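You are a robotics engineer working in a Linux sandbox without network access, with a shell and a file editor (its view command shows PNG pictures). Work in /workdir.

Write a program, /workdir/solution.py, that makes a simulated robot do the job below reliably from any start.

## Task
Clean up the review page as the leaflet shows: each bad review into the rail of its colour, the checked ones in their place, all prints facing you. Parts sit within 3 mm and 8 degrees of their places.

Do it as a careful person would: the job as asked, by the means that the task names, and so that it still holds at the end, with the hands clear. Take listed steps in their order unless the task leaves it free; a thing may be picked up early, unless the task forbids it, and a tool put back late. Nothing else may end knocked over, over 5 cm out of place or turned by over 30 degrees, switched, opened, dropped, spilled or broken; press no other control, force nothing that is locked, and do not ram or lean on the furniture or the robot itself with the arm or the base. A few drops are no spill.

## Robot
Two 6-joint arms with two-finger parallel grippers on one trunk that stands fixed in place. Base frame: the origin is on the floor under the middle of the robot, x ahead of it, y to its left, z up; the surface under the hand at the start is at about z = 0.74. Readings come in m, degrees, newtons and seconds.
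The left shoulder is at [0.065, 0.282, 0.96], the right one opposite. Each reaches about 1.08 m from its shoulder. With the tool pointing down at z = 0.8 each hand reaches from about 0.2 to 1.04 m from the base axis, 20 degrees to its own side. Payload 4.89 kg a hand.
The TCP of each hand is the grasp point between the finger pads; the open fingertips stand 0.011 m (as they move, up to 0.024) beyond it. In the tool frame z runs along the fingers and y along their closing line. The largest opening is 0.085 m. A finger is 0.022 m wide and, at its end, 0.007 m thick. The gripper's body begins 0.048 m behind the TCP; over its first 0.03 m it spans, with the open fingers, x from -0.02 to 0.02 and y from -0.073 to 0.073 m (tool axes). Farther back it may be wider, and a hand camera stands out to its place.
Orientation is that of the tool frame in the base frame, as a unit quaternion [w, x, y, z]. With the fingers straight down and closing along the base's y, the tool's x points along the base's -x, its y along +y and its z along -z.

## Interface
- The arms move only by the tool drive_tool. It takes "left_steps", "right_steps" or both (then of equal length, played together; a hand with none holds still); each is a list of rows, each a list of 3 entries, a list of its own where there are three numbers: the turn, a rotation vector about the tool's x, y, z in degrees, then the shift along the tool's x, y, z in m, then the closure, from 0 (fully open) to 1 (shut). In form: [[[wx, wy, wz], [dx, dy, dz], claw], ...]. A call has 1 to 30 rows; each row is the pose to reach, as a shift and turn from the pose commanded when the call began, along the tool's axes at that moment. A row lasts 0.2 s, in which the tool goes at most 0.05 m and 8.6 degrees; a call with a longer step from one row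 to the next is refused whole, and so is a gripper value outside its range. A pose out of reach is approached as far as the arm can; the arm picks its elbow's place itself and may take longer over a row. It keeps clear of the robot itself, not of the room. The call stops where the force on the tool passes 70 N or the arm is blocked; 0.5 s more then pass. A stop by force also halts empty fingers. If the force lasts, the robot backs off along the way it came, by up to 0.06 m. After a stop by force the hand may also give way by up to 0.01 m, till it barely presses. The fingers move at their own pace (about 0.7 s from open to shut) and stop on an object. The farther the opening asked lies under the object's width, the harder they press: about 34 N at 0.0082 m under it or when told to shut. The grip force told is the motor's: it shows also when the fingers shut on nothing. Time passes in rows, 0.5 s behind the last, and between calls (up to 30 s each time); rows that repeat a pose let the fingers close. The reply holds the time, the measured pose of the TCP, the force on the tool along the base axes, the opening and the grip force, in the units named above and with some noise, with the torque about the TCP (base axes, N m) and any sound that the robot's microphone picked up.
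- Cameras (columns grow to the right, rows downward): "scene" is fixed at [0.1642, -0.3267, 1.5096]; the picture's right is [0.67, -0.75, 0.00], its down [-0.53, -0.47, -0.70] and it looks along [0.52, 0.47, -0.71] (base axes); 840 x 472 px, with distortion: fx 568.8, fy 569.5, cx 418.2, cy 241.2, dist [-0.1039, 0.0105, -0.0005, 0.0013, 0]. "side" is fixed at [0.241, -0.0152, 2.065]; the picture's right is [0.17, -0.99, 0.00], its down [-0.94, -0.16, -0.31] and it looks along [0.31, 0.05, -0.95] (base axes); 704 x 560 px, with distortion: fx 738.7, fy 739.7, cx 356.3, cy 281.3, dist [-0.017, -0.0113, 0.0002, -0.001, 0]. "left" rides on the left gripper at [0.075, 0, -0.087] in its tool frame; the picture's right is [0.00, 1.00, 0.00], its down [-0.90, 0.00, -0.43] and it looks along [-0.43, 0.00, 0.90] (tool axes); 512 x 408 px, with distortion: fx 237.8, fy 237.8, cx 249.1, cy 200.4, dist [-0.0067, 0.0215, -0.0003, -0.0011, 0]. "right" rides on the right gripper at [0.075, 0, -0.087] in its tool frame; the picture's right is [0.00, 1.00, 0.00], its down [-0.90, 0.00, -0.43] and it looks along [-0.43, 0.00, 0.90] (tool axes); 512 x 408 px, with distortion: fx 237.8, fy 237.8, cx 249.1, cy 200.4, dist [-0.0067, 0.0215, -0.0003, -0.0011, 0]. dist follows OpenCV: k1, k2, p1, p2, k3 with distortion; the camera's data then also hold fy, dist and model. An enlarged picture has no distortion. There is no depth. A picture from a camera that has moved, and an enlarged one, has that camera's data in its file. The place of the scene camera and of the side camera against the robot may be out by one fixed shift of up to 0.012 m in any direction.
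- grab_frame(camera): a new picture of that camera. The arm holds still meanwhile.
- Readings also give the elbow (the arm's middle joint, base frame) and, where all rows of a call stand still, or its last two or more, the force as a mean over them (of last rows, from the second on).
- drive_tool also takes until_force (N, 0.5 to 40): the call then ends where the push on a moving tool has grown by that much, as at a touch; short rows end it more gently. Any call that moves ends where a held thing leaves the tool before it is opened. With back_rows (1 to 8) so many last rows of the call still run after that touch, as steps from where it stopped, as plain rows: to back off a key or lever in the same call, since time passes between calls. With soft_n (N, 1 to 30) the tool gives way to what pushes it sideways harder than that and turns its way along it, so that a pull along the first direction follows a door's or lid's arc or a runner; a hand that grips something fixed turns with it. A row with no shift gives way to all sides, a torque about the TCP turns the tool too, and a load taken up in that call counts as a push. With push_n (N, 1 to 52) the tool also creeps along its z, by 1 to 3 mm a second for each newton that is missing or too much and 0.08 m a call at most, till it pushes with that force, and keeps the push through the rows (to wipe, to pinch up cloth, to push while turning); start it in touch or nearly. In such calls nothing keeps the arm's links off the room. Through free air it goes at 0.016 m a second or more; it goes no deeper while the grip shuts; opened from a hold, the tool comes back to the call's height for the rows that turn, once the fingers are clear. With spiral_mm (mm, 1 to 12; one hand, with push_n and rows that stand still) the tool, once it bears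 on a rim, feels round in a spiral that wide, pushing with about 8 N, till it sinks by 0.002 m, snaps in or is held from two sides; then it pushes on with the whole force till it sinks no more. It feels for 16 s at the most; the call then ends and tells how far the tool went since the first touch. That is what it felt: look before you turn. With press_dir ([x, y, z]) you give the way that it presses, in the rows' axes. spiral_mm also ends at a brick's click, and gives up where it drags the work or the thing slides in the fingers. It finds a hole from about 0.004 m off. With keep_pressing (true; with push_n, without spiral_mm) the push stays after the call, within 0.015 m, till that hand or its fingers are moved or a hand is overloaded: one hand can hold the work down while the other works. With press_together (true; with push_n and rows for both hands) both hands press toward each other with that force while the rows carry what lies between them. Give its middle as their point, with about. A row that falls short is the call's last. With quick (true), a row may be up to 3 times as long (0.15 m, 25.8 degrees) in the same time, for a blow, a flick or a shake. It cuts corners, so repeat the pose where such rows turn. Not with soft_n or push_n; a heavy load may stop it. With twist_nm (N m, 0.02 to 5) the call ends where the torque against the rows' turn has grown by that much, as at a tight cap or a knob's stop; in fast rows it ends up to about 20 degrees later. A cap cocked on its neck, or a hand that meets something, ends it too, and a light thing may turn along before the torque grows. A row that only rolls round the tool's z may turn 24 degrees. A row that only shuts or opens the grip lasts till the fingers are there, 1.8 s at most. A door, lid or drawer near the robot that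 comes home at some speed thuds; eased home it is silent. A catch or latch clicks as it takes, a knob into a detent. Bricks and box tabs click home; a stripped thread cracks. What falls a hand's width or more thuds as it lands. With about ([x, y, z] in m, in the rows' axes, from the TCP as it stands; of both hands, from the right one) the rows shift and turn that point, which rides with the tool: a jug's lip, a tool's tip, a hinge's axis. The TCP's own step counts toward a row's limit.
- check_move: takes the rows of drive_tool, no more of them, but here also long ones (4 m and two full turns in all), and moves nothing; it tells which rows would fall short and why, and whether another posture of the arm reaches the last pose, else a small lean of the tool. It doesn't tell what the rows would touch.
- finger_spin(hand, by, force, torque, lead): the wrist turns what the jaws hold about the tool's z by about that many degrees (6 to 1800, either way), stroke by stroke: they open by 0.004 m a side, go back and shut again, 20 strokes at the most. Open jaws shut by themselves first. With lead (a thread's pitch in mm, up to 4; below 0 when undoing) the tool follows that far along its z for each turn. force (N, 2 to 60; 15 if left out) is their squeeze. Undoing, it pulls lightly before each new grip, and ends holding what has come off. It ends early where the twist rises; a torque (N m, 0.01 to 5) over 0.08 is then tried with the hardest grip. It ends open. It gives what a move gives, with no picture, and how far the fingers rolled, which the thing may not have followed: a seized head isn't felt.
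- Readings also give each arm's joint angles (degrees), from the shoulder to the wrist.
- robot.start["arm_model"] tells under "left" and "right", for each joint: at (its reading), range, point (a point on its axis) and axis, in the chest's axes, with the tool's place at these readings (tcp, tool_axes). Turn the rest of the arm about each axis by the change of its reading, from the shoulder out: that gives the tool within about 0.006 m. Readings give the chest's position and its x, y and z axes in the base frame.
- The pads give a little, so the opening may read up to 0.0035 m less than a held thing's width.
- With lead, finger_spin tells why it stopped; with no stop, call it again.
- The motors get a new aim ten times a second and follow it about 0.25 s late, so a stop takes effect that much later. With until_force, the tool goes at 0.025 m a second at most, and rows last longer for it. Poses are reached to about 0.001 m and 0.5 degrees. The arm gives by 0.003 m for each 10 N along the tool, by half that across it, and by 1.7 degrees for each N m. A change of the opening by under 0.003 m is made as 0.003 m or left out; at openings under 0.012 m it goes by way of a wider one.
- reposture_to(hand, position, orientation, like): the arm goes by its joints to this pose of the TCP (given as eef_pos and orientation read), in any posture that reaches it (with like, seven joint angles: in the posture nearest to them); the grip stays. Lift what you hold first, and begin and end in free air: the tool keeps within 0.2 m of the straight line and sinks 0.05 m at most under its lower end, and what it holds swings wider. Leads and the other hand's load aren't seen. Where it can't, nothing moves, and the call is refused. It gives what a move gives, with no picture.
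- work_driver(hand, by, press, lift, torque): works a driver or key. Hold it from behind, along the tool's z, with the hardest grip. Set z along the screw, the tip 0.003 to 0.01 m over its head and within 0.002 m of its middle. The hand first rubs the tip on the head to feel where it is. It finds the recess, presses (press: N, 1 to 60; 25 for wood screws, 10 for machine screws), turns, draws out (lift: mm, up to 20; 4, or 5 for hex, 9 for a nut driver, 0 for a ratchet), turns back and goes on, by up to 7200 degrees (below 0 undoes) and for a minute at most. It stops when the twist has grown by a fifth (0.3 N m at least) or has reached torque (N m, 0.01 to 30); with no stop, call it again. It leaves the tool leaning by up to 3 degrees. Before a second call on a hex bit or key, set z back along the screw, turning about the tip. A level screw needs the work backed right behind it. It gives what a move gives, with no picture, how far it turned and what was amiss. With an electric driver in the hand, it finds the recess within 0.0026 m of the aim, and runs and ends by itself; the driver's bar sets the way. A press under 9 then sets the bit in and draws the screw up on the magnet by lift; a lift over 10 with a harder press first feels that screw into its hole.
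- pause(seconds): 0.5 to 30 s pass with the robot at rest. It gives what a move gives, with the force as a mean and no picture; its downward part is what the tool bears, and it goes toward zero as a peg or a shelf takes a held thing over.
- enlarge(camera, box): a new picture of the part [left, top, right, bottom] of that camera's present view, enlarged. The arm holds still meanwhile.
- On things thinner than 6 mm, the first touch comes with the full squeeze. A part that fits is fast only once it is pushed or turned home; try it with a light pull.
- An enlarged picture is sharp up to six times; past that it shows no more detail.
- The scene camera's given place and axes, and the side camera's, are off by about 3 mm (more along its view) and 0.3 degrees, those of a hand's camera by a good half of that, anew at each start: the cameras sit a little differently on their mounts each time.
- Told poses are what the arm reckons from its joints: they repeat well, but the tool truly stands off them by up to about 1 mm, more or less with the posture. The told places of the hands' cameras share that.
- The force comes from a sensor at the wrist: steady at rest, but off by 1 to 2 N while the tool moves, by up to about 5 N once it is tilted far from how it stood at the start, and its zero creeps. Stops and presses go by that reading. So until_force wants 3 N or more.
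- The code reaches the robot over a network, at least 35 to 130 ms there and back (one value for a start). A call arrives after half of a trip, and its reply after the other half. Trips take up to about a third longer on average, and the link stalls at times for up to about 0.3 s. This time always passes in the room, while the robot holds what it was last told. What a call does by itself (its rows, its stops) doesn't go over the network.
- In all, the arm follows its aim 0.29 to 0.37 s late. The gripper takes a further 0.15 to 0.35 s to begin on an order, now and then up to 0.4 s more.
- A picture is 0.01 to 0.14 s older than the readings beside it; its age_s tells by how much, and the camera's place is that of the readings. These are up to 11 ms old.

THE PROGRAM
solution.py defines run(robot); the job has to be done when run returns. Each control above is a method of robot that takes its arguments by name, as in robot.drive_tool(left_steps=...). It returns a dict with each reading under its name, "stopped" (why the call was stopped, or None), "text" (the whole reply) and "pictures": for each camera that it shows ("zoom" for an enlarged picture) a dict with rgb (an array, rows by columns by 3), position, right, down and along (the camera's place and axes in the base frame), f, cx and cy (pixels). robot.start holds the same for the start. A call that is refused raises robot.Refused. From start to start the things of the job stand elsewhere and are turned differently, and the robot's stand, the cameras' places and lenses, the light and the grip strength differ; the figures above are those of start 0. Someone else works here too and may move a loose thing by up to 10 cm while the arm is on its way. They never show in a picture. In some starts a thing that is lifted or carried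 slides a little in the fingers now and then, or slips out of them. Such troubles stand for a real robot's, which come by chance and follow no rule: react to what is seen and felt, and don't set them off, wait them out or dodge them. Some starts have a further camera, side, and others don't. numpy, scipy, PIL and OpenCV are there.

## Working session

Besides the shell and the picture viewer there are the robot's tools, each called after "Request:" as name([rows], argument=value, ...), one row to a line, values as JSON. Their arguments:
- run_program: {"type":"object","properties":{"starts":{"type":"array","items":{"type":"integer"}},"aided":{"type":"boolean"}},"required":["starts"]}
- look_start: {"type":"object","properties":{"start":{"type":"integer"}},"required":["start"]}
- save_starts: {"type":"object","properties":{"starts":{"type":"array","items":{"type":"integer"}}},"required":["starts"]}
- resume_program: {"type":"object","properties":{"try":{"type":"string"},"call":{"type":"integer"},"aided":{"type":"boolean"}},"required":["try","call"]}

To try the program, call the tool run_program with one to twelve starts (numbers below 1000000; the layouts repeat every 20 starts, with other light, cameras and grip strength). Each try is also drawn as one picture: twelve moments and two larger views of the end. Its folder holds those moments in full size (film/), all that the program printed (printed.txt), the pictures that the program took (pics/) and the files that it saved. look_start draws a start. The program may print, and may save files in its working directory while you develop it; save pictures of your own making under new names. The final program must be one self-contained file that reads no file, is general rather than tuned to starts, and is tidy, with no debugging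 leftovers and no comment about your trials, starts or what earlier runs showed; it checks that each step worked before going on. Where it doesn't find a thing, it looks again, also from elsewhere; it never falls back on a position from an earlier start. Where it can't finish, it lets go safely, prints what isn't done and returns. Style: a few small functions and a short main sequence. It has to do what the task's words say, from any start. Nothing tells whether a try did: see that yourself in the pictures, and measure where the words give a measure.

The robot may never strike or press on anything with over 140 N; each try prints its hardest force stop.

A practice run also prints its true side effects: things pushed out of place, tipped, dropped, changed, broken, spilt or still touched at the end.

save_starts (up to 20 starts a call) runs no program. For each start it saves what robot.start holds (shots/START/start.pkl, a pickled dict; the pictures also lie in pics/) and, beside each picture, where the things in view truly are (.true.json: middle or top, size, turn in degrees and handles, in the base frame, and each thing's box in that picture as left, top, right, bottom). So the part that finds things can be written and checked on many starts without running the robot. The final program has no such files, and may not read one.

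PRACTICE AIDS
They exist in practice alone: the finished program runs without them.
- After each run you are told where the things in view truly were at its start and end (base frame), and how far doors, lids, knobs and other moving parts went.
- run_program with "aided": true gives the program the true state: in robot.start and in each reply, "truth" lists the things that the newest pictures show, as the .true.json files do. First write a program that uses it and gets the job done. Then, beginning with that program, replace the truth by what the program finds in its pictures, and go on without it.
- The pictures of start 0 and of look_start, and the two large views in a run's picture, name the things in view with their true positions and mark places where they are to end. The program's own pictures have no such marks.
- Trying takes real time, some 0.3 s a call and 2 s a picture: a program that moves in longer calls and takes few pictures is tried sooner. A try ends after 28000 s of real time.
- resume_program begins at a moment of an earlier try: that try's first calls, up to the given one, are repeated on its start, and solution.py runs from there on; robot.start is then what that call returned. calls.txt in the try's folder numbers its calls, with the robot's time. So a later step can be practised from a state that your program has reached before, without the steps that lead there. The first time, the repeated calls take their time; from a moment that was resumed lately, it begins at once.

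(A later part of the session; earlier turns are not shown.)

View /tmp/a.png

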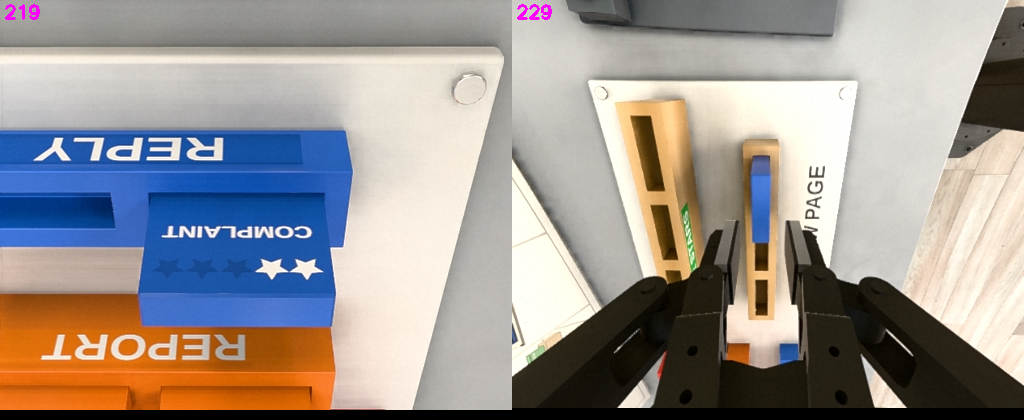

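```bash
cd /workdir && wc -l main.py && sed -n 1,420p main.py
```

```text
1072 main.py
"""Clean up the review page: bad reviews into the coloured rails, checked ones onto the page."""
import itertools

import cv2
import numpy as np
from scipy.ndimage import label, map_coordinates, maximum_filter, minimum_filter
from scipy.spatial.transform import Rotation

# Sizes of the parts in metres. A part's x runs through a tile from its print to its back, z is up.
TABLE_Z = 0.74
TILE = np.array([0.012, 0.050, 0.058])
EDGE_ON = TILE - (0, 0.0009, 0.0012)  # the box that a tile, with its bevelled corners, looks like between the fingers
SLOT = np.array([0.013, 0.051, 0.016])
PITCH, RAIL_WIDTH, PLATE_HEIGHT = 0.062, 0.028, 0.008
# Plates: middle (x, y) and size (x, y). Rails: x, y, height, slots, own colour, colour of the tiles due there.
# The page's rails stand in the order of the leaflet's steps.
PAGE_PLATE = (-0.045, 0.103, 0.210, 0.484)
PAGE_RAILS = [(0.023, 0.239, 0.062, 3, "red", "red"), (-0.045, 0.239, 0.046, 2, "orange", "orange"),
              (-0.113, 0.239, 0.030, 2, "blue", "blue"), (0.0, 0.0, 0.058, 4, "wood", "green"),
              (-0.075, 0.0, 0.036, 3, "wood", "yellow")]
HOLDER_PLATE = (0.0, 0.0, 0.178, 0.193)
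HOLDER_RAILS = [(x, 0.0, 0.028, n, None, None) for x, n in ((-0.068, 2), (0.0, 2), (0.068, 3))]
FREE_SPOTS = [(-0.137, 0.0), (-0.137, -0.06), (-0.137, 0.06), (-0.135, 0.115), (-0.115, 0.135)]  # on the page
HUES = {"red": (-20, 12), "orange": (14, 31), "yellow": (39, 64), "green": (100, 150), "blue": (205, 240)}
MAY_SHOW = {"wood": ("orange", "yellow"), "drawings": tuple(HUES)}  # besides things of the colour itself
PRINTED = 0.12  # least contrast of a printed face

IN_FRONT = (0.65, 0.16)  # where the search for the page begins
TRAVEL_Z = TABLE_Z + 0.185
OPENING, SPARE = 0.085, 0.012  # the fingers' widest opening, and how much wider than a tile they come at it
APPROACH = 0.05  # the last stretch to a grip, along the fingers
MOST_TILT, MOST_HEADING = 61, 125  # of the tool, in degrees
HANDLINGS, TROUBLES = 16, 7  # at most, for one slot
MIDDLE_BOX, FACE_BOX, HELD_BOX = [128, 50, 384, 254], [176, 100, 336, 228], [166, 115, 346, 365]


class Trouble(Exception):
    """A step that didn't work."""


# ---------------------------------------------------------------- geometry

CORNERS = np.array(list(itertools.product((-0.5, 0.5), repeat=3)))
BOX_EDGES = np.array([(a, b) for a in range(8) for b in range(a) if abs(CORNERS[a] - CORNERS[b]).sum() == 1])
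inv = np.linalg.inv
random = np.random.default_rng(0)


def frame(shift=(0, 0, 0), turn=(0, 0, 0)):
    pose = np.eye(4)
    pose[:3, :3] = cv2.Rodrigues(np.asarray(turn, float))[0]
    pose[:3, 3] = shift
    return pose


def spin(degrees, axis=2):
    return frame(turn=np.radians(degrees) * np.eye(3)[axis])


def up(height):
    return frame((0, 0, height))


def tool_at(position, yaw):
    """The tool pointing straight down."""
    return frame(position) @ spin(yaw) @ spin(180, axis=1)


def apply(pose, points):
    return np.asarray(points) @ pose[:3, :3].T + pose[:3, 3]


def grid(xs, ys, zs):
    return np.stack(np.meshgrid(xs, ys, zs, indexing="ij"), axis=-1).squeeze()


def turn_of(pose):
    return Rotation.from_matrix(pose[:3, :3]).as_rotvec()


def heading(pose):
    return np.degrees(np.arctan2(-pose[0, 1], pose[1, 1]))


def tilt(tool):
    return np.degrees(np.arccos(np.clip(-tool[2, 2], -1, 1)))


def box_edges(pose, size):
    return apply(pose, CORNERS * size)[BOX_EDGES]


def outline(pose, size):
    corners = apply(pose, np.array([(-1, -1, 0), (-1, 1, 0), (1, 1, 0), (1, -1, 0)]) * (size[0] / 2, size[1] / 2, 0))
    return np.stack([corners, np.roll(corners, 1, axis=0)], axis=1)


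def ray_depths(eye, points, pose, size):
    """What share of the way from the eye to each point lies before the box; infinite for rays that miss it."""
    start = apply(inv(pose), eye)
    rays = ((points - eye) @ pose[:3, :3]).T + 1e-12
    ends = [((-half - at) / ray, (half - at) / ray) for half, at, ray in zip(np.divide(size, 2), start, rays)]
    near, far = np.max([np.minimum(*pair) for pair in ends], axis=0), np.min([np.maximum(*pair) for pair in ends], axis=0)
    return np.where((near < far) & (far > 0), near, np.inf).T


def clearance(solids, others):
    """A lower bound for the gap between two sets of boxes; below zero where they may overlap."""
    (poses, halves), (other_poses, other_halves) = (
        (np.array([box[0] for box in boxes]), np.array([box[1] for box in boxes]) / 2) for boxes in (solids, others))
    between = inv(other_poses)[:, None] @ poses
    axes, shift = between[..., :3, :3], between[..., :3, 3]
    gaps = [abs(shift) - other_halves[:, None] - (abs(axes) * halves[:, None]).sum(axis=-1),
            abs((axes * shift[..., None]).sum(axis=-2)) - halves - (abs(axes) * other_halves[:, None, :, None]).sum(axis=-2)]
    return np.concatenate(gaps, axis=-1).max(axis=-1).min()


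GRIP = tool_at((0, 0, 0.019), 90)  # in a tile's frame: the usual hold, from above by its faces
EDGE_GRIP = tool_at((0, 0, 0.028), 0)  # from above by its side edges
HOVER = up(0.06) @ GRIP
FRONT_VIEW = tool_at((-0.04, 0, 0.112), 0) @ spin(-20, axis=1)
FLIPS = [np.eye(4)] + [spin(180, axis) for axis in range(3)]  # the turns that leave a tile's shape as it is


# ---------------------------------------------------------------- the parts
# A solid is a box: (pose, size, its colour or finish if that can be taken for a tile's).

class Slot:
    def __init__(self, rack, seat, due):
        self.rack, self.seat, self.due = rack, seat, due
        self.colour, self.reversed = None, False

    @property
    def pose(self):
        return self.rack.pose @ self.seat

    @property
    def done(self):
        return self.colour == self.due and not self.reversed


class Rack:
    """A plate with slotted rails: the review page or the tile holder."""

    def __init__(self, name, plate, rails):
        self.name, self.plate, self.rails, self.pose = name, plate, rails, None
        self.slots = [Slot(self, frame((x, y + ((n - 1) / 2 - k) * PITCH, top - SLOT[2] + TILE[2] / 2)), due)
                      for x, y, top, n, _, due in rails for k in range(n)]

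    def parts(self):
        """Rails and tiles, in the rack's frame."""
        rails = [(frame((x, y, (top + PLATE_HEIGHT) / 2)), (RAIL_WIDTH, n * PITCH + 0.004, top - PLATE_HEIGHT), colour)
                 for x, y, top, n, colour, _ in self.rails]
        return rails + [(slot.seat, TILE, slot.colour) for slot in self.slots if slot.colour]

    def edges(self):
        edges = [box_edges(pose, size) for pose, size, _ in self.parts()]
        edges += [outline(slot.seat @ up(SLOT[2] - TILE[2] / 2), SLOT) for slot in self.slots if not slot.colour]
        return np.concatenate(edges + [outline(frame((*self.plate[:2], PLATE_HEIGHT)), self.plate[2:])])

    def solids(self, pose):
        plate = frame((*self.plate[:2], PLATE_HEIGHT / 2)), (*self.plate[2:], PLATE_HEIGHT), None
        labels = [(frame((x - RAIL_WIDTH / 2, y, top - 0.0125)), (0.0003, 0.1, 0.015), due)
                  for x, y, top, _, colour, due in self.rails if colour == "wood"]
        return [(pose @ box, size, colour) for box, size, colour in [plate, *labels, *self.parts()]]

    def patches(self):
        """The coloured areas that tell this rack from above: x, y, z, length, width, colours."""
        rails = [(x, y, top - 0.01, n * PITCH, RAIL_WIDTH, (colour,)) for x, y, top, n, colour, _ in self.rails if colour in HUES]
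        return rails or [(*slot.seat[:2, 3], 0.06, TILE[1], 0.018, ("green", "yellow")) for slot in self.slots if slot.colour]


class Leaflet:
    """A card that leans back, placed by the middle of its lower edge; its drawings begin above a blank strip."""
    lean, width, length, strip = spin(35, axis=1), 0.42, 0.32, 0.028

    def __init__(self):
        self.pose = None

    def edges(self):
        return outline(self.lean @ up(self.length / 2) @ spin(90, axis=1), (self.length, self.width))

    def solids(self, pose):
        return [(pose @ self.lean @ frame((0.002, 0, (low + high) / 2)), (0.004, self.width, high - low), finish)
                for low, high, finish in ((0, self.strip, None), (self.strip, self.length, "drawings"))]


def fingertip(width):
    """How far the fingers' linkage carries their tips beyond the TCP at this opening."""
    return np.sqrt(0.0572 ** 2 - (width / 2 - 0.0054) ** 2) - 0.0332


def gripper_solids(tool, width, spare=0.0):
    """The gripper at this opening, with the room that its fingers take up to one that is wider by spare."""
    boxes = [((0, 0, -0.064), (0.04, 0.146, 0.032)), ((0, 0, -0.12), (0.076, 0.13, 0.08))]
    for thick, wide, front, back in ((0.008, 0.022, 0, 0.038), (0.014, 0.018, 0.008, 0.04),
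                                     (0.024, 0.028, 0.025, 0.06), (0.04, 0.036, 0.04, 0.075)):
        boxes += [((0, side * (width + thick + spare / 2) / 2, fingertip(width) - (front + back) / 2),
                   (wide, thick + spare / 2, back - front)) for side in (-1, 1)]
    return [(tool @ frame(middle), size, None) for middle, size in boxes]


def hand_solids(tool, width, spare=SPARE):
    """All that a hand needs room for as it takes or leaves a thing of this width: gripper, camera and wrist."""
    return gripper_solids(tool, width, spare) + [(tool @ frame((0.065, 0, -0.105)), (0.07, 0.05, 0.06), None),
                                                 (tool @ up(-0.24), (0.12, 0.12, 0.16), None)]


# ---------------------------------------------------------------- seeing

def colour_masks(rgb):
    """For each tile colour the pixels that show it, after a white balance on the greyish ones."""
    value = rgb.max(axis=2)
    grey = rgb[(rgb.min(axis=2) > 0.75 * value) & (value > 90) & (value < 245)]
    cast = np.median(grey / grey.mean(axis=1, keepdims=True), axis=0) if len(grey) > 2000 else 1
    hue, saturation, _ = cv2.split(cv2.cvtColor((rgb / cast / 255).astype(np.float32), cv2.COLOR_RGB2HSV))
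    hue = (hue + 60) % 360 - 60
    vivid = (saturation > 0.38) & (value > 35)
    return {name: (vivid & (hue > low) & (hue < high)).astype(np.float32) for name, (low, high) in HUES.items()}


class View:
    """One picture of a hand's camera."""

    def __init__(self, picture, hand):
        self.hand, self.gripper = hand, gripper_solids(hand.tool, hand.width)
        self.rgb = cv2.GaussianBlur(picture["rgb"].astype(np.float32), (0, 0), 0.7)
        self.masks = colour_masks(self.rgb)
        self.told = np.eye(4)
        self.told[:3] = np.column_stack([picture[key] for key in ("right", "down", "along", "position")])
        self.focal = np.array([picture["f"], picture.get("fy", picture["f"])])
        self.centre = np.array([picture["cx"], picture["cy"]]) - 0.5
        self.distortion = picture.get("dist", np.zeros(5))

    @property
    def pose(self):
        return self.told @ self.hand.mount

    @property
    def eye(self):
        return self.pose[:3, 3]

    def project(self, points):
        local = apply(inv(self.pose), points)
        x, y = (np.clip(local[..., k] / np.maximum(local[..., 2], 1e-3), -1.6, 1.6) for k in (0, 1))
        k1, k2, p1, p2, k3 = self.distortion
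        r = x * x + y * y
        gain = 1 + r * (k1 + r * (k2 + r * k3))
        bent = [x * gain + 2 * p1 * x * y + p2 * (r + 2 * x * x), y * gain + 2 * p2 * x * y + p1 * (r + 2 * y * y)]
        return np.stack(bent, axis=-1) * self.focal + self.centre

    def sees(self, points, solids=()):
        """Which points lie in the picture, hidden neither by the solids nor by the gripper."""
        pixels = self.project(points)
        seen = ((pixels > 3) & (pixels < np.array(self.rgb.shape[1::-1]) - 4)).all(axis=-1)
        for pose, size, _ in [*solids, *self.gripper]:
            seen &= ray_depths(self.eye, points, pose, np.subtract(size, 0.0004)) >= 1
        return seen

    def sample(self, image, pixels):
        if image.ndim == 3:
            return np.stack([self.sample(image[..., k], pixels) for k in range(3)], axis=-1)
        return map_coordinates(image, [pixels[..., 1], pixels[..., 0]], order=1)

    def shows(self, colour, points):
        return self.sample(self.masks[colour], self.project(points))

    def strays(self, colour, points, solids):
        """For the rays through a grid of points: 1 where the colour shows though no solid accounts for it,
        -1 where it doesn't show, else 0; and how deep the solids lie."""
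        depths = np.array([np.full(points.shape[:-1], 9.0)] + [ray_depths(self.eye, points, *box[:2]) for box in solids])
        alike = np.array([False] + [colour in MAY_SHOW.get(finish, [finish]) for _, _, finish in solids])
        known = maximum_filter(alike[depths.argmin(axis=0)], 3)
        return self.sees(points) * (self.shows(colour, points) * (2 - known) - 1), depths.min(axis=0)

    def match(self, edges, solids, reach):
        """Pair short visible pieces of the edges with the picture's edges within reach (m) of them."""
        runs = edges[:, 1] - edges[:, 0]
        counts = np.maximum(np.round(np.linalg.norm(runs, axis=1) / 0.008).astype(int), 1)
        index = np.repeat(np.arange(len(edges)), counts)
        part = np.concatenate([(np.arange(n) + 0.5) / n for n in counts])
        parts = part[:, None] + np.linspace(-0.35, 0.35, 7) / counts[index, None]
        points = edges[index, 0, None] + parts[..., None] * runs[index, None]
        pixels = self.project(points)
        along = pixels[:, -1] - pixels[:, 0]
        keep = self.sees(points[:, ::3], solids).all(axis=1) & (np.linalg.norm(along, axis=1) > 2)
        index, part, points, pixels, along = (a[keep] for a in (index, part, points, pixels, along))
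        normal = along[:, ::-1] * (-1, 1) / np.linalg.norm(along, axis=1, keepdims=True)
        scale = self.focal[0] / np.maximum(apply(inv(self.pose), points[:, 3])[:, 2], 0.02)
        limit = np.maximum(reach * scale, 2)[:, None]
        count = int(2 * limit.max(initial=2)) + 3
        steps = np.arange(-count, count + 1) / 2
        profile = self.sample(self.rgb, pixels[:, :, None] + steps[:, None] * normal[:, None, None]).mean(axis=1)
        slope = np.linalg.norm(profile[:, 2:] - profile[:, :-2], axis=-1)
        before, middle, after, steps = slope[:, :-2], slope[:, 1:-1], slope[:, 2:], steps[2:-2]
        peaks = (middle >= before) & (middle > after) & (middle > 3) & (abs(steps) <= limit)
        best = np.arange(len(index)), (peaks * np.sqrt(middle) * np.exp(-(steps / limit) ** 2)).argmax(axis=1)
        bend = np.minimum((before - 2 * middle + after)[best], -1e-6)
        shift = peaks[best] * (steps[best[1]] + 0.25 * (before - after)[best] / bend)
        weight = peaks[best] * np.minimum(middle[best] / 15, 1)
        return index, part, pixels[:, 3] + shift[:, None] * normal, normal / scale[:, None], weight


def fit_edges(model, spread, views, reaches):
    """Find the values, zero give or take spread, at which model(values) lies on the views' edges.

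    Gives them and the share of the visible edges that the pictures bear out."""
    spread = np.asarray(spread, float)
    values = np.zeros(len(spread))
    for reach in reaches:
        edges, solids = model(values)
        matches = [view.match(edges, solids, reach) for view in views]

        def misses(trial):
            ends = model(trial)[0]
            return np.concatenate([
                ((view.project(ends[i, 0] + part[:, None] * (ends[i, 1] - ends[i, 0])) - target) * normal).sum(axis=1)
                for view, (i, part, target, normal, _) in zip(views, matches)])

        trust = np.concatenate([match[4] for match in matches])
        miss = misses(values)
        slopes = np.column_stack([(misses(values + nudge) - miss) / 1e-5 for nudge in 1e-5 * np.eye(len(values))])
        step = np.zeros(len(values))
        for _ in range(8):
            weight = trust / (1 + ((miss + slopes @ step) * 4 / reach) ** 2) / 0.0005 ** 2
            step = -np.linalg.solve(slopes.T @ (slopes * weight[:, None]) + np.diag(spread ** -2),
                                    slopes.T @ (weight * miss) + values / spread ** 2)
        values = values + step
    pixel = np.concatenate([np.linalg.norm(match[3], axis=1) for match in matches])
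    good = (abs(misses(values)) < np.maximum(0.7 * pixel, 0.0006)) & (trust > 0)
    return values, good.sum() / max(len(good), 12)


def fit_on_table(thing, guess, views, reaches, hidden_by=()):
    """Slide and turn a rack or the leaflet till it lies on the views' edges."""
    edges = thing.edges()

    def pose(values):
        return guess @ frame((*values[:2], 0), (0, 0, values[2]))

    def model(values):
        return apply(pose(values), edges), [*thing.solids(pose(values)), *hidden_by]

    values, support = fit_edges(model, (0.01, 0.01, 0.1), views, reaches)
    return pose(values), support


def fit_tile(guess, spread, views, reaches, hidden_by=(), size=TILE):
    """Shift and turn a tile till it lies on the views' edges."""
    def pose(values):
        return guess @ frame(values[:3], values[3:])

    def model(values):
        return box_edges(pose(values), size), [(pose(values), size, None), *hidden_by]

    values, support = fit_edges(model, spread, views, reaches)
    return pose(values), support


def rack_guesses(view, patches, known, count=8):
    """Poses at which the patches best cover their colours in the view, apart from the known solids."""
    cell, radius = 0.003, 125
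    xs, ys, offsets = np.arange(0.25, 1.05, cell), np.arange(-0.75, 0.75, cell), cell * np.arange(-radius, radius + 1)
    layers = {(z, colours): sum(view.strays(colour, grid(xs, ys, TABLE_Z + z), known)[0].clip(0) for colour in colours)
              for z, colours in {(patch[2], patch[5]) for patch in patches}}
    found = []
    for yaw in range(-40, 41, 4):
        local, score = apply(spin(-yaw), grid(offsets, offsets, 0))[..., :2], 0
        for key, layer in layers.items():
            beyond = [(abs(local - (x, y)) - (width / 2, length / 2)).max(axis=-1)
                      for x, y, z, length, width, colours in patches if (z, colours) == key]
            kernel = sum((gap < 0) - 0.2 * (gap < 0.02) for gap in beyond)
            score = score + cv2.filter2D(layer, -1, kernel, borderType=cv2.BORDER_CONSTANT)
        score = cv2.GaussianBlur(score, (0, 0), 1.5)
        for _ in range(3):
            i, j = np.unravel_index(score.argmax(), score.shape)
            found.append((score[i, j], frame((xs[i], ys[j], TABLE_Z)) @ spin(yaw)))
            score[max(i - 8, 0):i + 9, max(j - 8, 0):j + 9] = -np.inf
    return [pose for _, pose in sorted(found, key=lambda item: -item[0])[:count]]


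def colour_of(view, tile):
    """The colour that most of this tile's top shows, if there is one."""
    top = apply(tile, grid(np.linspace(-0.004, 0.004, 5), np.linspace(-0.022, 0.022, 15), TILE[2] / 2))
    shares = {colour: view.shows(colour, top).mean() for colour in HUES}
    best = max(shares, key=shares.get)
    return best if shares[best] > 0.6 else None


def print_contrast(view, tile, hidden_by=()):
    """Contrast of the fine marks where this tile should have its stars and word; nan if that part isn't in sight."""
    points = apply(tile, grid(-TILE[0] / 2, np.linspace(-0.022, 0.022, 48), np.linspace(0.004, 0.025, 23)))
    seen = minimum_filter(view.sees(points, hidden_by), 5)
    towards = apply(inv(tile), view.eye)
    if seen.mean() < 0.6 or -towards[0] < 0.3 * np.linalg.norm(towards):
        return np.nan
    face = view.sample(view.rgb, view.project(points))
    disc = cv2.getStructuringElement(cv2.MORPH_ELLIPSE, (9, 9))
    marks = cv2.morphologyEx(face, cv2.MORPH_CLOSE, disc) - cv2.morphologyEx(face, cv2.MORPH_OPEN, disc)
    return np.percentile(marks.max(axis=-1)[seen], 88) / np.median(face.max(axis=-1)[seen])


def measure_held(view, tile, colour):
    """Where a held tile is that may have slid from this pose: first by the ends of its outline, then by its edges."""
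    def across_ends(gaps):
        _, y, z = EDGE_ON / 2
        return np.concatenate([grid((-0.003, 0.003), -y, -z - gaps), grid((-0.003, 0.003), y + gaps, z)]).reshape(-1, 3)

    gaps, fits = np.linspace(0.0005, 0.004, 8), []
    shifts = grid(0, np.arange(-0.02, 0.02, 0.0005), np.arange(-0.038, 0.02, 0.0005)).reshape(-1, 1, 3)
    for roll in (0, -5, 5, -10, 10):
        guess = tile @ spin(roll, axis=0)
        inside, outside = (view.shows(colour, apply(guess, shifts + across_ends(side * gaps))).mean(axis=1) for side in (-1, 1))
        guess = guess @ frame(shifts[(inside - outside - 5 * np.linalg.norm(shifts[:, 0], axis=1)).argmax(), 0])
        fits.append(fit_tile(guess, (0.001, 0.005, 0.005, 0.03, 0.005, 0.005), [view], (0.003, 0.002, 0.001), size=EDGE_ON))
        print("  held", roll, round((inside - outside).max(), 2), ((inv(tile) @ fits[-1][0])[:3, 3] * 1000).round(1), np.degrees(turn_of(inv(tile) @ fits[-1][0])).round(1), round(fits[-1][1], 2))  # DEV
        if fits[-1][1] > 0.8:
            break
    return max(fits, key=lambda fit: fit[1])[0]
```

```bash
cd /workdir && sed -n 420,780p main.py
```

```text
def is_near(tile, seat):
    """Whether a tile is within 3 mm and 8 degrees of this place."""
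    off = inv(seat) @ tile
    return np.linalg.norm(off[:3, 3]) < 0.003 and np.linalg.norm(turn_of(off)) < np.radians(8)


def sits_down(view, seat, colour, hidden_by):
    """Whether the edges of a tile show it sunk into this seat, not askew or standing on the rim."""
    spread = (0.0001, 0.001, 0.004, 0.03, 0.03, 0.03)  # the slot leaves it little play
    fits = [fit_tile(seat @ up(lift), spread, [view], (0.003, 0.002, 0.001), hidden_by) for lift in (0, 0.005, 0.01, SLOT[2])]
    tile, support = max(fits, key=lambda fit: fit[1] + (colour_of(view, fit[0]) == colour))
    print("  misfit", ((inv(seat) @ tile)[:3, 3] * 1000).round(1), np.degrees(turn_of(inv(seat) @ tile)).round(1), np.round([f[1] for f in fits], 2))  # DEV
    return support > 0.8 and is_near(tile, seat)


def stray_spots(view, colour, desk):
    """Middles of the areas on the desk that show this colour and belong to nothing known, the largest first."""
    points = apply(desk.page.pose, grid(np.arange(-0.33, 0.33, 0.003), np.arange(-0.55, 0.48, 0.003), 0.025))
    areas, _ = label(minimum_filter(view.strays(colour, points, desk.solids())[0] > 0.5, 2))
    sizes = np.bincount(areas.ravel())[1:]
    print("  strays", colour, sorted(sizes)[::-1][:4])  # DEV
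    return [points[areas == k + 1].mean(axis=0) for k in np.argsort(-sizes)[:4] if 12 <= sizes[k] < 1200]


def fit_loose(views, colour, spot, solids, seats):
    """Search among all poses near the spot, the empty seats among them, for the tile that gives these views.

    Gives it, the share of the stray colour which it accounts for, and the share of its edges that show."""
    offsets, evidence = np.arange(-0.08, 0.08, 0.003), []
    for view in views:
        points = spot + grid(offsets, offsets, 0) @ view.pose[:3, :3].T
        evidence.append((view.eye, points, *view.strays(colour, points, solids)))
    total = max(sum(gain.clip(0).sum() for _, _, gain, _ in evidence), 100)

    def share(pose):
        sunk = max(TABLE_Z - apply(pose, CORNERS * TILE)[:, 2].min(), 0)
        return (sum(gain[ray_depths(eye, points, pose, TILE) < depth].sum() for eye, points, gain, depth in evidence) - 2e4 * sunk) / total

    def best(found, count):
        return sorted(found, key=lambda item: -item[0])[:count]

    poses = [frame((*random.normal(spot[:2], 0.02), TABLE_Z + random.triangular(0, 0.02, 0.14)))
             @ spin(random.uniform(0, 360)) @ spin(lean, axis=1) for lean in 150 * [0, 0, 30, 60, 90, 90]]
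    found = best([(share(pose), pose) for pose in poses], 72)
    for stage, stride in enumerate(np.geomspace(0.012, 0.001, 120)):
        trials = [pose @ frame(random.normal(0, stride / 2, 3), random.normal(0, 15 * stride, 3))
                  @ spin(90 * (random.random() < 0.1), axis=0) for _, pose in found]
        found = [best([old, (share(trial), trial)], 1)[0] for old, trial in zip(found, trials)]
        found = best(found, 72 - 12 * (stage // 22))
    guesses = [pose for _, pose in found + best([(share(seat), seat) for seat in seats], 1)]
    fits = [fit_tile(guess, 3 * [0.006] + 3 * [0.15], views, (0.006, 0.004, 0.002, 0.001, 0.001), solids) for guess in guesses]
    return max(((tile, share(tile), support) for tile, support in fits), key=lambda fit: fit[1] + fit[2])


def ways_round(views, tile, solids):
    """Of the four poses that give a tile this shape, those that agree with what the views show of its print."""
    poses = [tile @ flip for flip in FLIPS]
    contrasts = [np.fmax.reduce([print_contrast(view, pose, solids) for view in views]) for pose in poses]
    print("  contrasts", np.round(contrasts, 2))  # DEV
    if any(contrast > PRINTED for contrast in contrasts):
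        return [poses[np.nanargmax(contrasts)]]
    return [pose for pose, contrast in zip(poses, contrasts) if np.isnan(contrast)] or poses


# ---------------------------------------------------------------- moving

def straight_path(start, goals, pace):
    """Poses in straight lines through the goals; the wrist turns by way of its middle position."""
    path = [start]
    for goal in goals:
        start, yaw = path[-1], heading(goal) - heading(path[-1])
        rest, shift = turn_of(inv(spin(yaw) @ start) @ goal), goal[:3, 3] - start[:3, 3]
        count = int(max(np.linalg.norm(shift) / pace, (abs(yaw) + np.degrees(np.linalg.norm(rest))) / 8) + 0.99)
        for part in np.arange(1, count + 1) / count:
            path.append(spin(part * yaw) @ start @ frame(turn=part * rest))
            path[-1][:3, 3] = start[:3, 3] + part * shift
    return path[1:] or [goals[-1]]


def overhead(start, goal, obstacles):
    """The corners of a way from start to goal over the tops of all tiles, if need be in front of the obstacles.

    Gives them and whether that way is clear."""
    if np.linalg.norm((goal - start)[:2, 3]) < 0.008 and abs(goal - start)[:3, :3].max() < 0.1:
        return [goal], True
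    height = max(TRAVEL_Z, min(start[2, 3], goal[2, 3]))
    tops = [up(max(height - pose[2, 3], 0)) @ pose for pose in (start, goal)]
    for back in (0, 0.1, 0.2):
        corners = [tops[0], *(frame((-back, 0, 0)) @ top for top in tops), tops[1]]
        room = [box for pose in straight_path(tops[0], corners, 0.03) for box in hand_solids(pose, TILE[1])]
        if not obstacles or clearance(room, obstacles) > 0.005:
            return corners + [goal], True
    return corners + [goal], False


class Hand:
    def __init__(self, robot, name, side):
        self.robot, self.name, self.side, self.claw = robot, name, side, 0.0
        self.mount = np.eye(4)  # from the camera's told pose to its true one
        self.obstacles = []  # what stands higher than the hand travels
        self.held = None  # the pose of the tile last taken, in the tool's frame
        self.read(robot.start)

    def read(self, reply):
        w, x, y, z = reply[self.name + "_orientation"]
        self.tool = frame(reply[self.name + "_eef_pos"], Rotation.from_quat([x, y, z, w]).as_rotvec())
        self.aim = self.tool.copy()  # what the arm was last told, as far as that is known
        self.width = reply[self.name + "_width"]
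        self.stopped = reply["stopped"] or ("out of reach" if "out of reach" in reply["text"] else None)

    def steps(self, poses):
        rows, last = [], np.zeros(3)
        for step in inv(self.aim) @ np.array(poses):
            turn = np.degrees(turn_of(step))
            last = turn if np.linalg.norm(turn - last) < 180 else turn * (1 - 360 / np.linalg.norm(turn))
            rows.append([last.tolist(), step[:3, 3].tolist(), self.claw])
        return {self.name + "_steps": rows}

    def drive(self, poses, **options):
        start = self.tool
        self.read(self.robot.drive_tool(**self.steps(poses), **options))
        if not self.stopped and "push_n" not in options and abs(self.tool - start).max() < 0.08:
            self.aim[:3, 3] = (self.tool[:3, 3] + poses[-1][:3, 3]) / 2

    def move(self, *goals, pace=0.035, **options):
        path = straight_path(self.aim, goals, pace) + ([] if options else [goals[-1]])
        for first in range(0, len(path), 20):
            self.drive(path[first:first + 20], **options)
            if self.stopped:
                break
        return not self.stopped

    def travel(self, goal, opening=None):
        """Go overhead to the goal; down among the tiles, go slowly and stop at a touch."""
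        self.claw = self.claw if opening is None else 1 - opening / OPENING
        way = overhead(self.tool, goal, self.obstacles)[0]
        if goal[2, 3] > TRAVEL_Z - 0.04:
            arrived = self.move(*way)
        else:
            arrived = (len(way) == 1 or self.move(*way[:-1])) and self.move(goal, until_force=12, pace=0.01)
        if not arrived:
            raise Trouble(f"the {self.name} arm's move ended early: {self.stopped}")

    def carry(self, goal):
        if self.holds():
            self.travel(goal)
        if not self.holds():
            raise Trouble("the tile has left the fingers")

    def reaches(self, *goals):
        """Whether the arm can travel to these poses in turn, with a little to spare."""
        corners = [self.tool]
        for goal in goals:
            way, clear = overhead(corners[-1], goal, self.obstacles)
            if not clear:
                return False
            corners += [*way, frame((0.005, 0, 0)) @ goal, goal]
        path = straight_path(self.tool, corners[1:], 0.1)
        poses = [path[k] for k in np.linspace(0, len(path) - 1, min(len(path), 30)).round().astype(int)]
        return "fall short" not in self.robot.check_move(**self.steps(poses))["text"]

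    def grip(self, opening):
        self.claw = 1 - opening / OPENING
        self.drive([self.aim] * 2)

    def holds(self):
        return self.claw == 1 and self.width > 0.006

    def look(self, box=None):
        if box is None:
            return View(self.robot.grab_frame(camera=self.name)["pictures"][self.name], self)
        return View(self.robot.enlarge(camera=self.name, box=box)["pictures"]["zoom"], self)

    def park(self):
        self.travel(tool_at((0.48, 0.56 * self.side, 1.08), 0))


class Desk:
    """The two hands, of which one works while the other keeps away, and what is known of the things."""

    def __init__(self, robot):
        self.hand, self.idle = Hand(robot, "left", 1), Hand(robot, "right", -1)
        self.page, self.holder = Rack("page", PAGE_PLATE, PAGE_RAILS), Rack("holder", HOLDER_PLATE, HOLDER_RAILS)
        self.leaflet = Leaflet()
        self.slots = self.page.slots + self.holder.slots
        self.stocked = self.page.slots[7:] + self.holder.slots
        for slot in self.stocked:
            slot.colour = "unread"
        self.last_seen = np.array(IN_FRONT)  # where a tile last left a hand
        self.failed = []  # poses of the tool in which a loose tile couldn't be taken

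    def swap(self):
        self.hand.park()
        self.hand, self.idle = self.idle, self.hand

    def hands(self):
        """The working hand; then, if asked for, the other one in its stead."""
        yield self.hand
        self.swap()
        yield self.hand

    def hand_for(self, *goals):
        for hand in self.hands():
            if hand.reaches(*goals):
                return hand
        raise Trouble("neither arm reaches there")

    def views_from(self, poses):
        """Views from these poses: first those that the working hand reaches, then the other one's."""
        for _ in self.hands():
            left_over = []
            for pose in poses:
                if self.hand.reaches(pose):
                    self.hand.travel(pose, OPENING)
                    yield self.hand.look()
                else:
                    left_over.append(pose)
            poses = left_over
            if not poses:
                return

    def solids(self):
        table = frame((0.7, 0, TABLE_Z - 0.05)), (2, 2, 0.1), None
        return [table] + [box for thing in (self.leaflet, self.page, self.holder) for box in thing.solids(thing.pose)]

    def misses(self, colour):
        """Whether a tile of this colour sits in no slot."""
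        return sum(slot.colour == colour for slot in self.slots) < sum(slot.due == colour for slot in self.slots)


# ---------------------------------------------------------------- finding the racks and reading the tiles

def find_rack(desk, rack, near):
    """Search for a rack from places high above the table, round the point near which it is expected."""
    known = [] if rack is desk.page else desk.page.solids(desk.page.pose)
    places = [(-0.08, 0, 1.02), (-0.03, -0.1, 1.08), (-0.1, 0.12, 1.08), (-0.16, -0.05, 1.0), (0, 0, 1.15)]
    fits = [(None, 0)]
    for view in desk.views_from([tool_at(np.add(place, (*near, 0)), 0) for place in places]):
        fits += [fit_on_table(rack, guess, [view], (0.01, 0.006, 0.003, 0.002), known) for guess in rack_guesses(view, rack.patches(), known)]
        print("find", rack.name, max(fits, key=lambda fit: fit[1])[0][:3, 3].round(4), np.round([f[1] for f in fits[-8:]], 2))  # DEV
        if max(support for _, support in fits) > 0.65:
            break
    pose, support = max(fits, key=lambda fit: fit[1])
    if support < 0.45:
        raise Trouble(f"the {rack.name} can't be found")
    rack.pose = pose


def calibrate(hand, page):
    """Measure the page, and how the camera sits on the hand, from three sides."""
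    guess, edges, views = page.pose, page.edges(), []
    for yaw, height in ((-90, 0.19), (0, 0.23), (90, 0.18)):
        hand.travel(guess @ tool_at((-0.05, 0.065 + 0.095 * hand.side, height), yaw))
        views += [hand.look(), hand.look(MIDDLE_BOX)]

    def model(values):
        hand.mount = frame(values[4:7], values[7:])
        page.pose = guess @ frame(values[:3], (0, 0, values[3]))
        return apply(page.pose, edges), page.solids(page.pose)

    spread = [0.01, 0.01, 0.001, 0.05] + 3 * [0.002] + 3 * [0.004]
    values, support = fit_edges(model, spread, views, (0.006, 0.004, 0.002, 0.001, 0.001))
    model(values)
    print("calibrate", hand.name, page.pose[:3, 3].round(4), (values * 1000).round(2), round(support, 2))  # DEV
    if support < 0.5:
        raise Trouble("the page isn't where it seemed to be")
    return views[::2]


def find_leaflet(desk, views):
    """Place the leaflet behind the page where its bright card stands out best from the table."""
    leaflet, page = desk.leaflet, desk.page.solids(desk.page.pose)
    rims = [np.concatenate([grid(0, np.linspace(-0.19, 0.19, 12), -out),
                            *grid(0, np.array([-1, 1]) * (leaflet.width / 2 + out), np.linspace(0.02, 0.12, 6))])
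            for out in (-0.007, 0.009)]
    guesses = [desk.page.pose @ frame((x, y, 0)) @ spin(yaw) for x, y, yaw in itertools.product(
        np.arange(0.06, 0.2, 0.01), np.arange(-0.12, 0.2, 0.012), range(-18, 19, 3))]
    points, score = np.array([apply(guess @ leaflet.lean, rims) for guess in guesses]), 0
    for view in views:
        inside, outside = view.sample(view.rgb.min(axis=2), view.project(points)).swapaxes(0, 1)
        score = score + (view.sees(points).all(axis=1) * np.clip(inside - outside, -25, 25)).sum(axis=1)
    leaflet.pose, support = fit_on_table(leaflet, guesses[score.argmax()], views, (0.008, 0.005, 0.003), page)
    print("leaflet", (leaflet.pose @ frame((0.0935, 0, 0)))[:2, 3].round(3), round(heading(leaflet.pose), 1), round(support, 2))  # DEV
    desk.hand.obstacles = desk.idle.obstacles = leaflet.solids(leaflet.pose)


def relocate(rack, view, hidden_by=()):
    """Measure a rack anew in a close view. Gives the share of its edges that show."""
    pose, support = fit_on_table(rack, rack.pose, [view], (0.004, 0.002, 0.001), hidden_by)
    print("  relocate", rack.name, ((inv(rack.pose) @ pose)[:2, 3] * 1000).round(2), round(heading(pose), 2), round(support, 2))  # DEV
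    if support > 0.55:
        rack.pose = pose
    return support


def approach(desk, slot, offset, opening):
    """Bring a hand to this pose in the slot's frame, and see from there that the rack is still in its place."""
    for enough in (0.7, 0.55, 0.55):
        hand = desk.hand_for(slot.pose @ offset)
        hand.travel(slot.pose @ offset, opening)
        view = hand.look()
        if relocate(slot.rack, view) > enough or slot.rack is desk.page:
            return view
        find_rack(desk, slot.rack, slot.rack.pose[:2, 3])
    raise Trouble(f"the {slot.rack.name} doesn't show where it should")


def read_slot(desk, slot):
    """Note the colour and the facing of the tile in a slot."""
    approach(desk, slot, FRONT_VIEW, OPENING)
    view = desk.hand.look(FACE_BOX)
    slot.colour, slot.reversed = colour_of(view, slot.pose), print_contrast(view, slot.pose) < PRINTED
    print("read", slot.rack.name, slot.seat[:2, 3].round(3), slot.colour, round(print_contrast(view, slot.pose), 3))  # DEV
    return view


def survey(desk):
    """Find the racks and the leaflet, calibrate both cameras and read all tiles."""
    desk.idle.park()
    find_rack(desk, desk.page, IN_FRONT)
    views = calibrate(desk.hand, desk.page)
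    desk.swap()
    find_leaflet(desk, views + calibrate(desk.hand, desk.page))
    find_rack(desk, desk.holder, desk.page.pose[:2, 3] - (0.05, 0.27))
    for slot in desk.stocked[::-1]:
        read_slot(desk, slot)
    desk.swap()


# ---------------------------------------------------------------- taking and leaving a tile

def take(hand, tile, grip=GRIP, width=TILE[0], spare=SPARE):
    """Grip a tile across this width, with the tool at grip in the tile's frame, and lift it."""
    hand.travel(tile @ grip @ up(-APPROACH), width + spare)
    if not hand.move(tile @ grip, until_force=6, pace=0.008):
        if np.linalg.norm((hand.tool - tile @ grip)[:3, 3]) > 0.003:
            raise Trouble("the fingers met something on their way round the tile")
        hand.move(hand.tool @ up(-0.002))
    hand.grip(0)
    hand.held = inv(hand.tool) @ tile
    if not -0.005 < hand.width - width < spare - 0.005:
        hand.grip(width + spare)
        raise Trouble("the fingers didn't close on the tile")
    hand.move(up(0.025) @ hand.tool, pace=0.008)


def release(desk):
    hand = desk.hand
    desk.last_seen = hand.tool[:3, 3]
    hand.grip(min(hand.width + SPARE, OPENING))
    hand.move(hand.tool @ up(-APPROACH), until_force=12, pace=0.01)


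def take_from(desk, source):
    """Take the tile out of a slot, the hand turned so that it holds the print on the usual side."""
    flip = spin(180 * source.reversed)
    view = approach(desk, source, flip @ HOVER, TILE[0] + SPARE)
    desk.last_seen = source.pose[:3, 3]
    if colour_of(view, source.pose) != source.colour:
```

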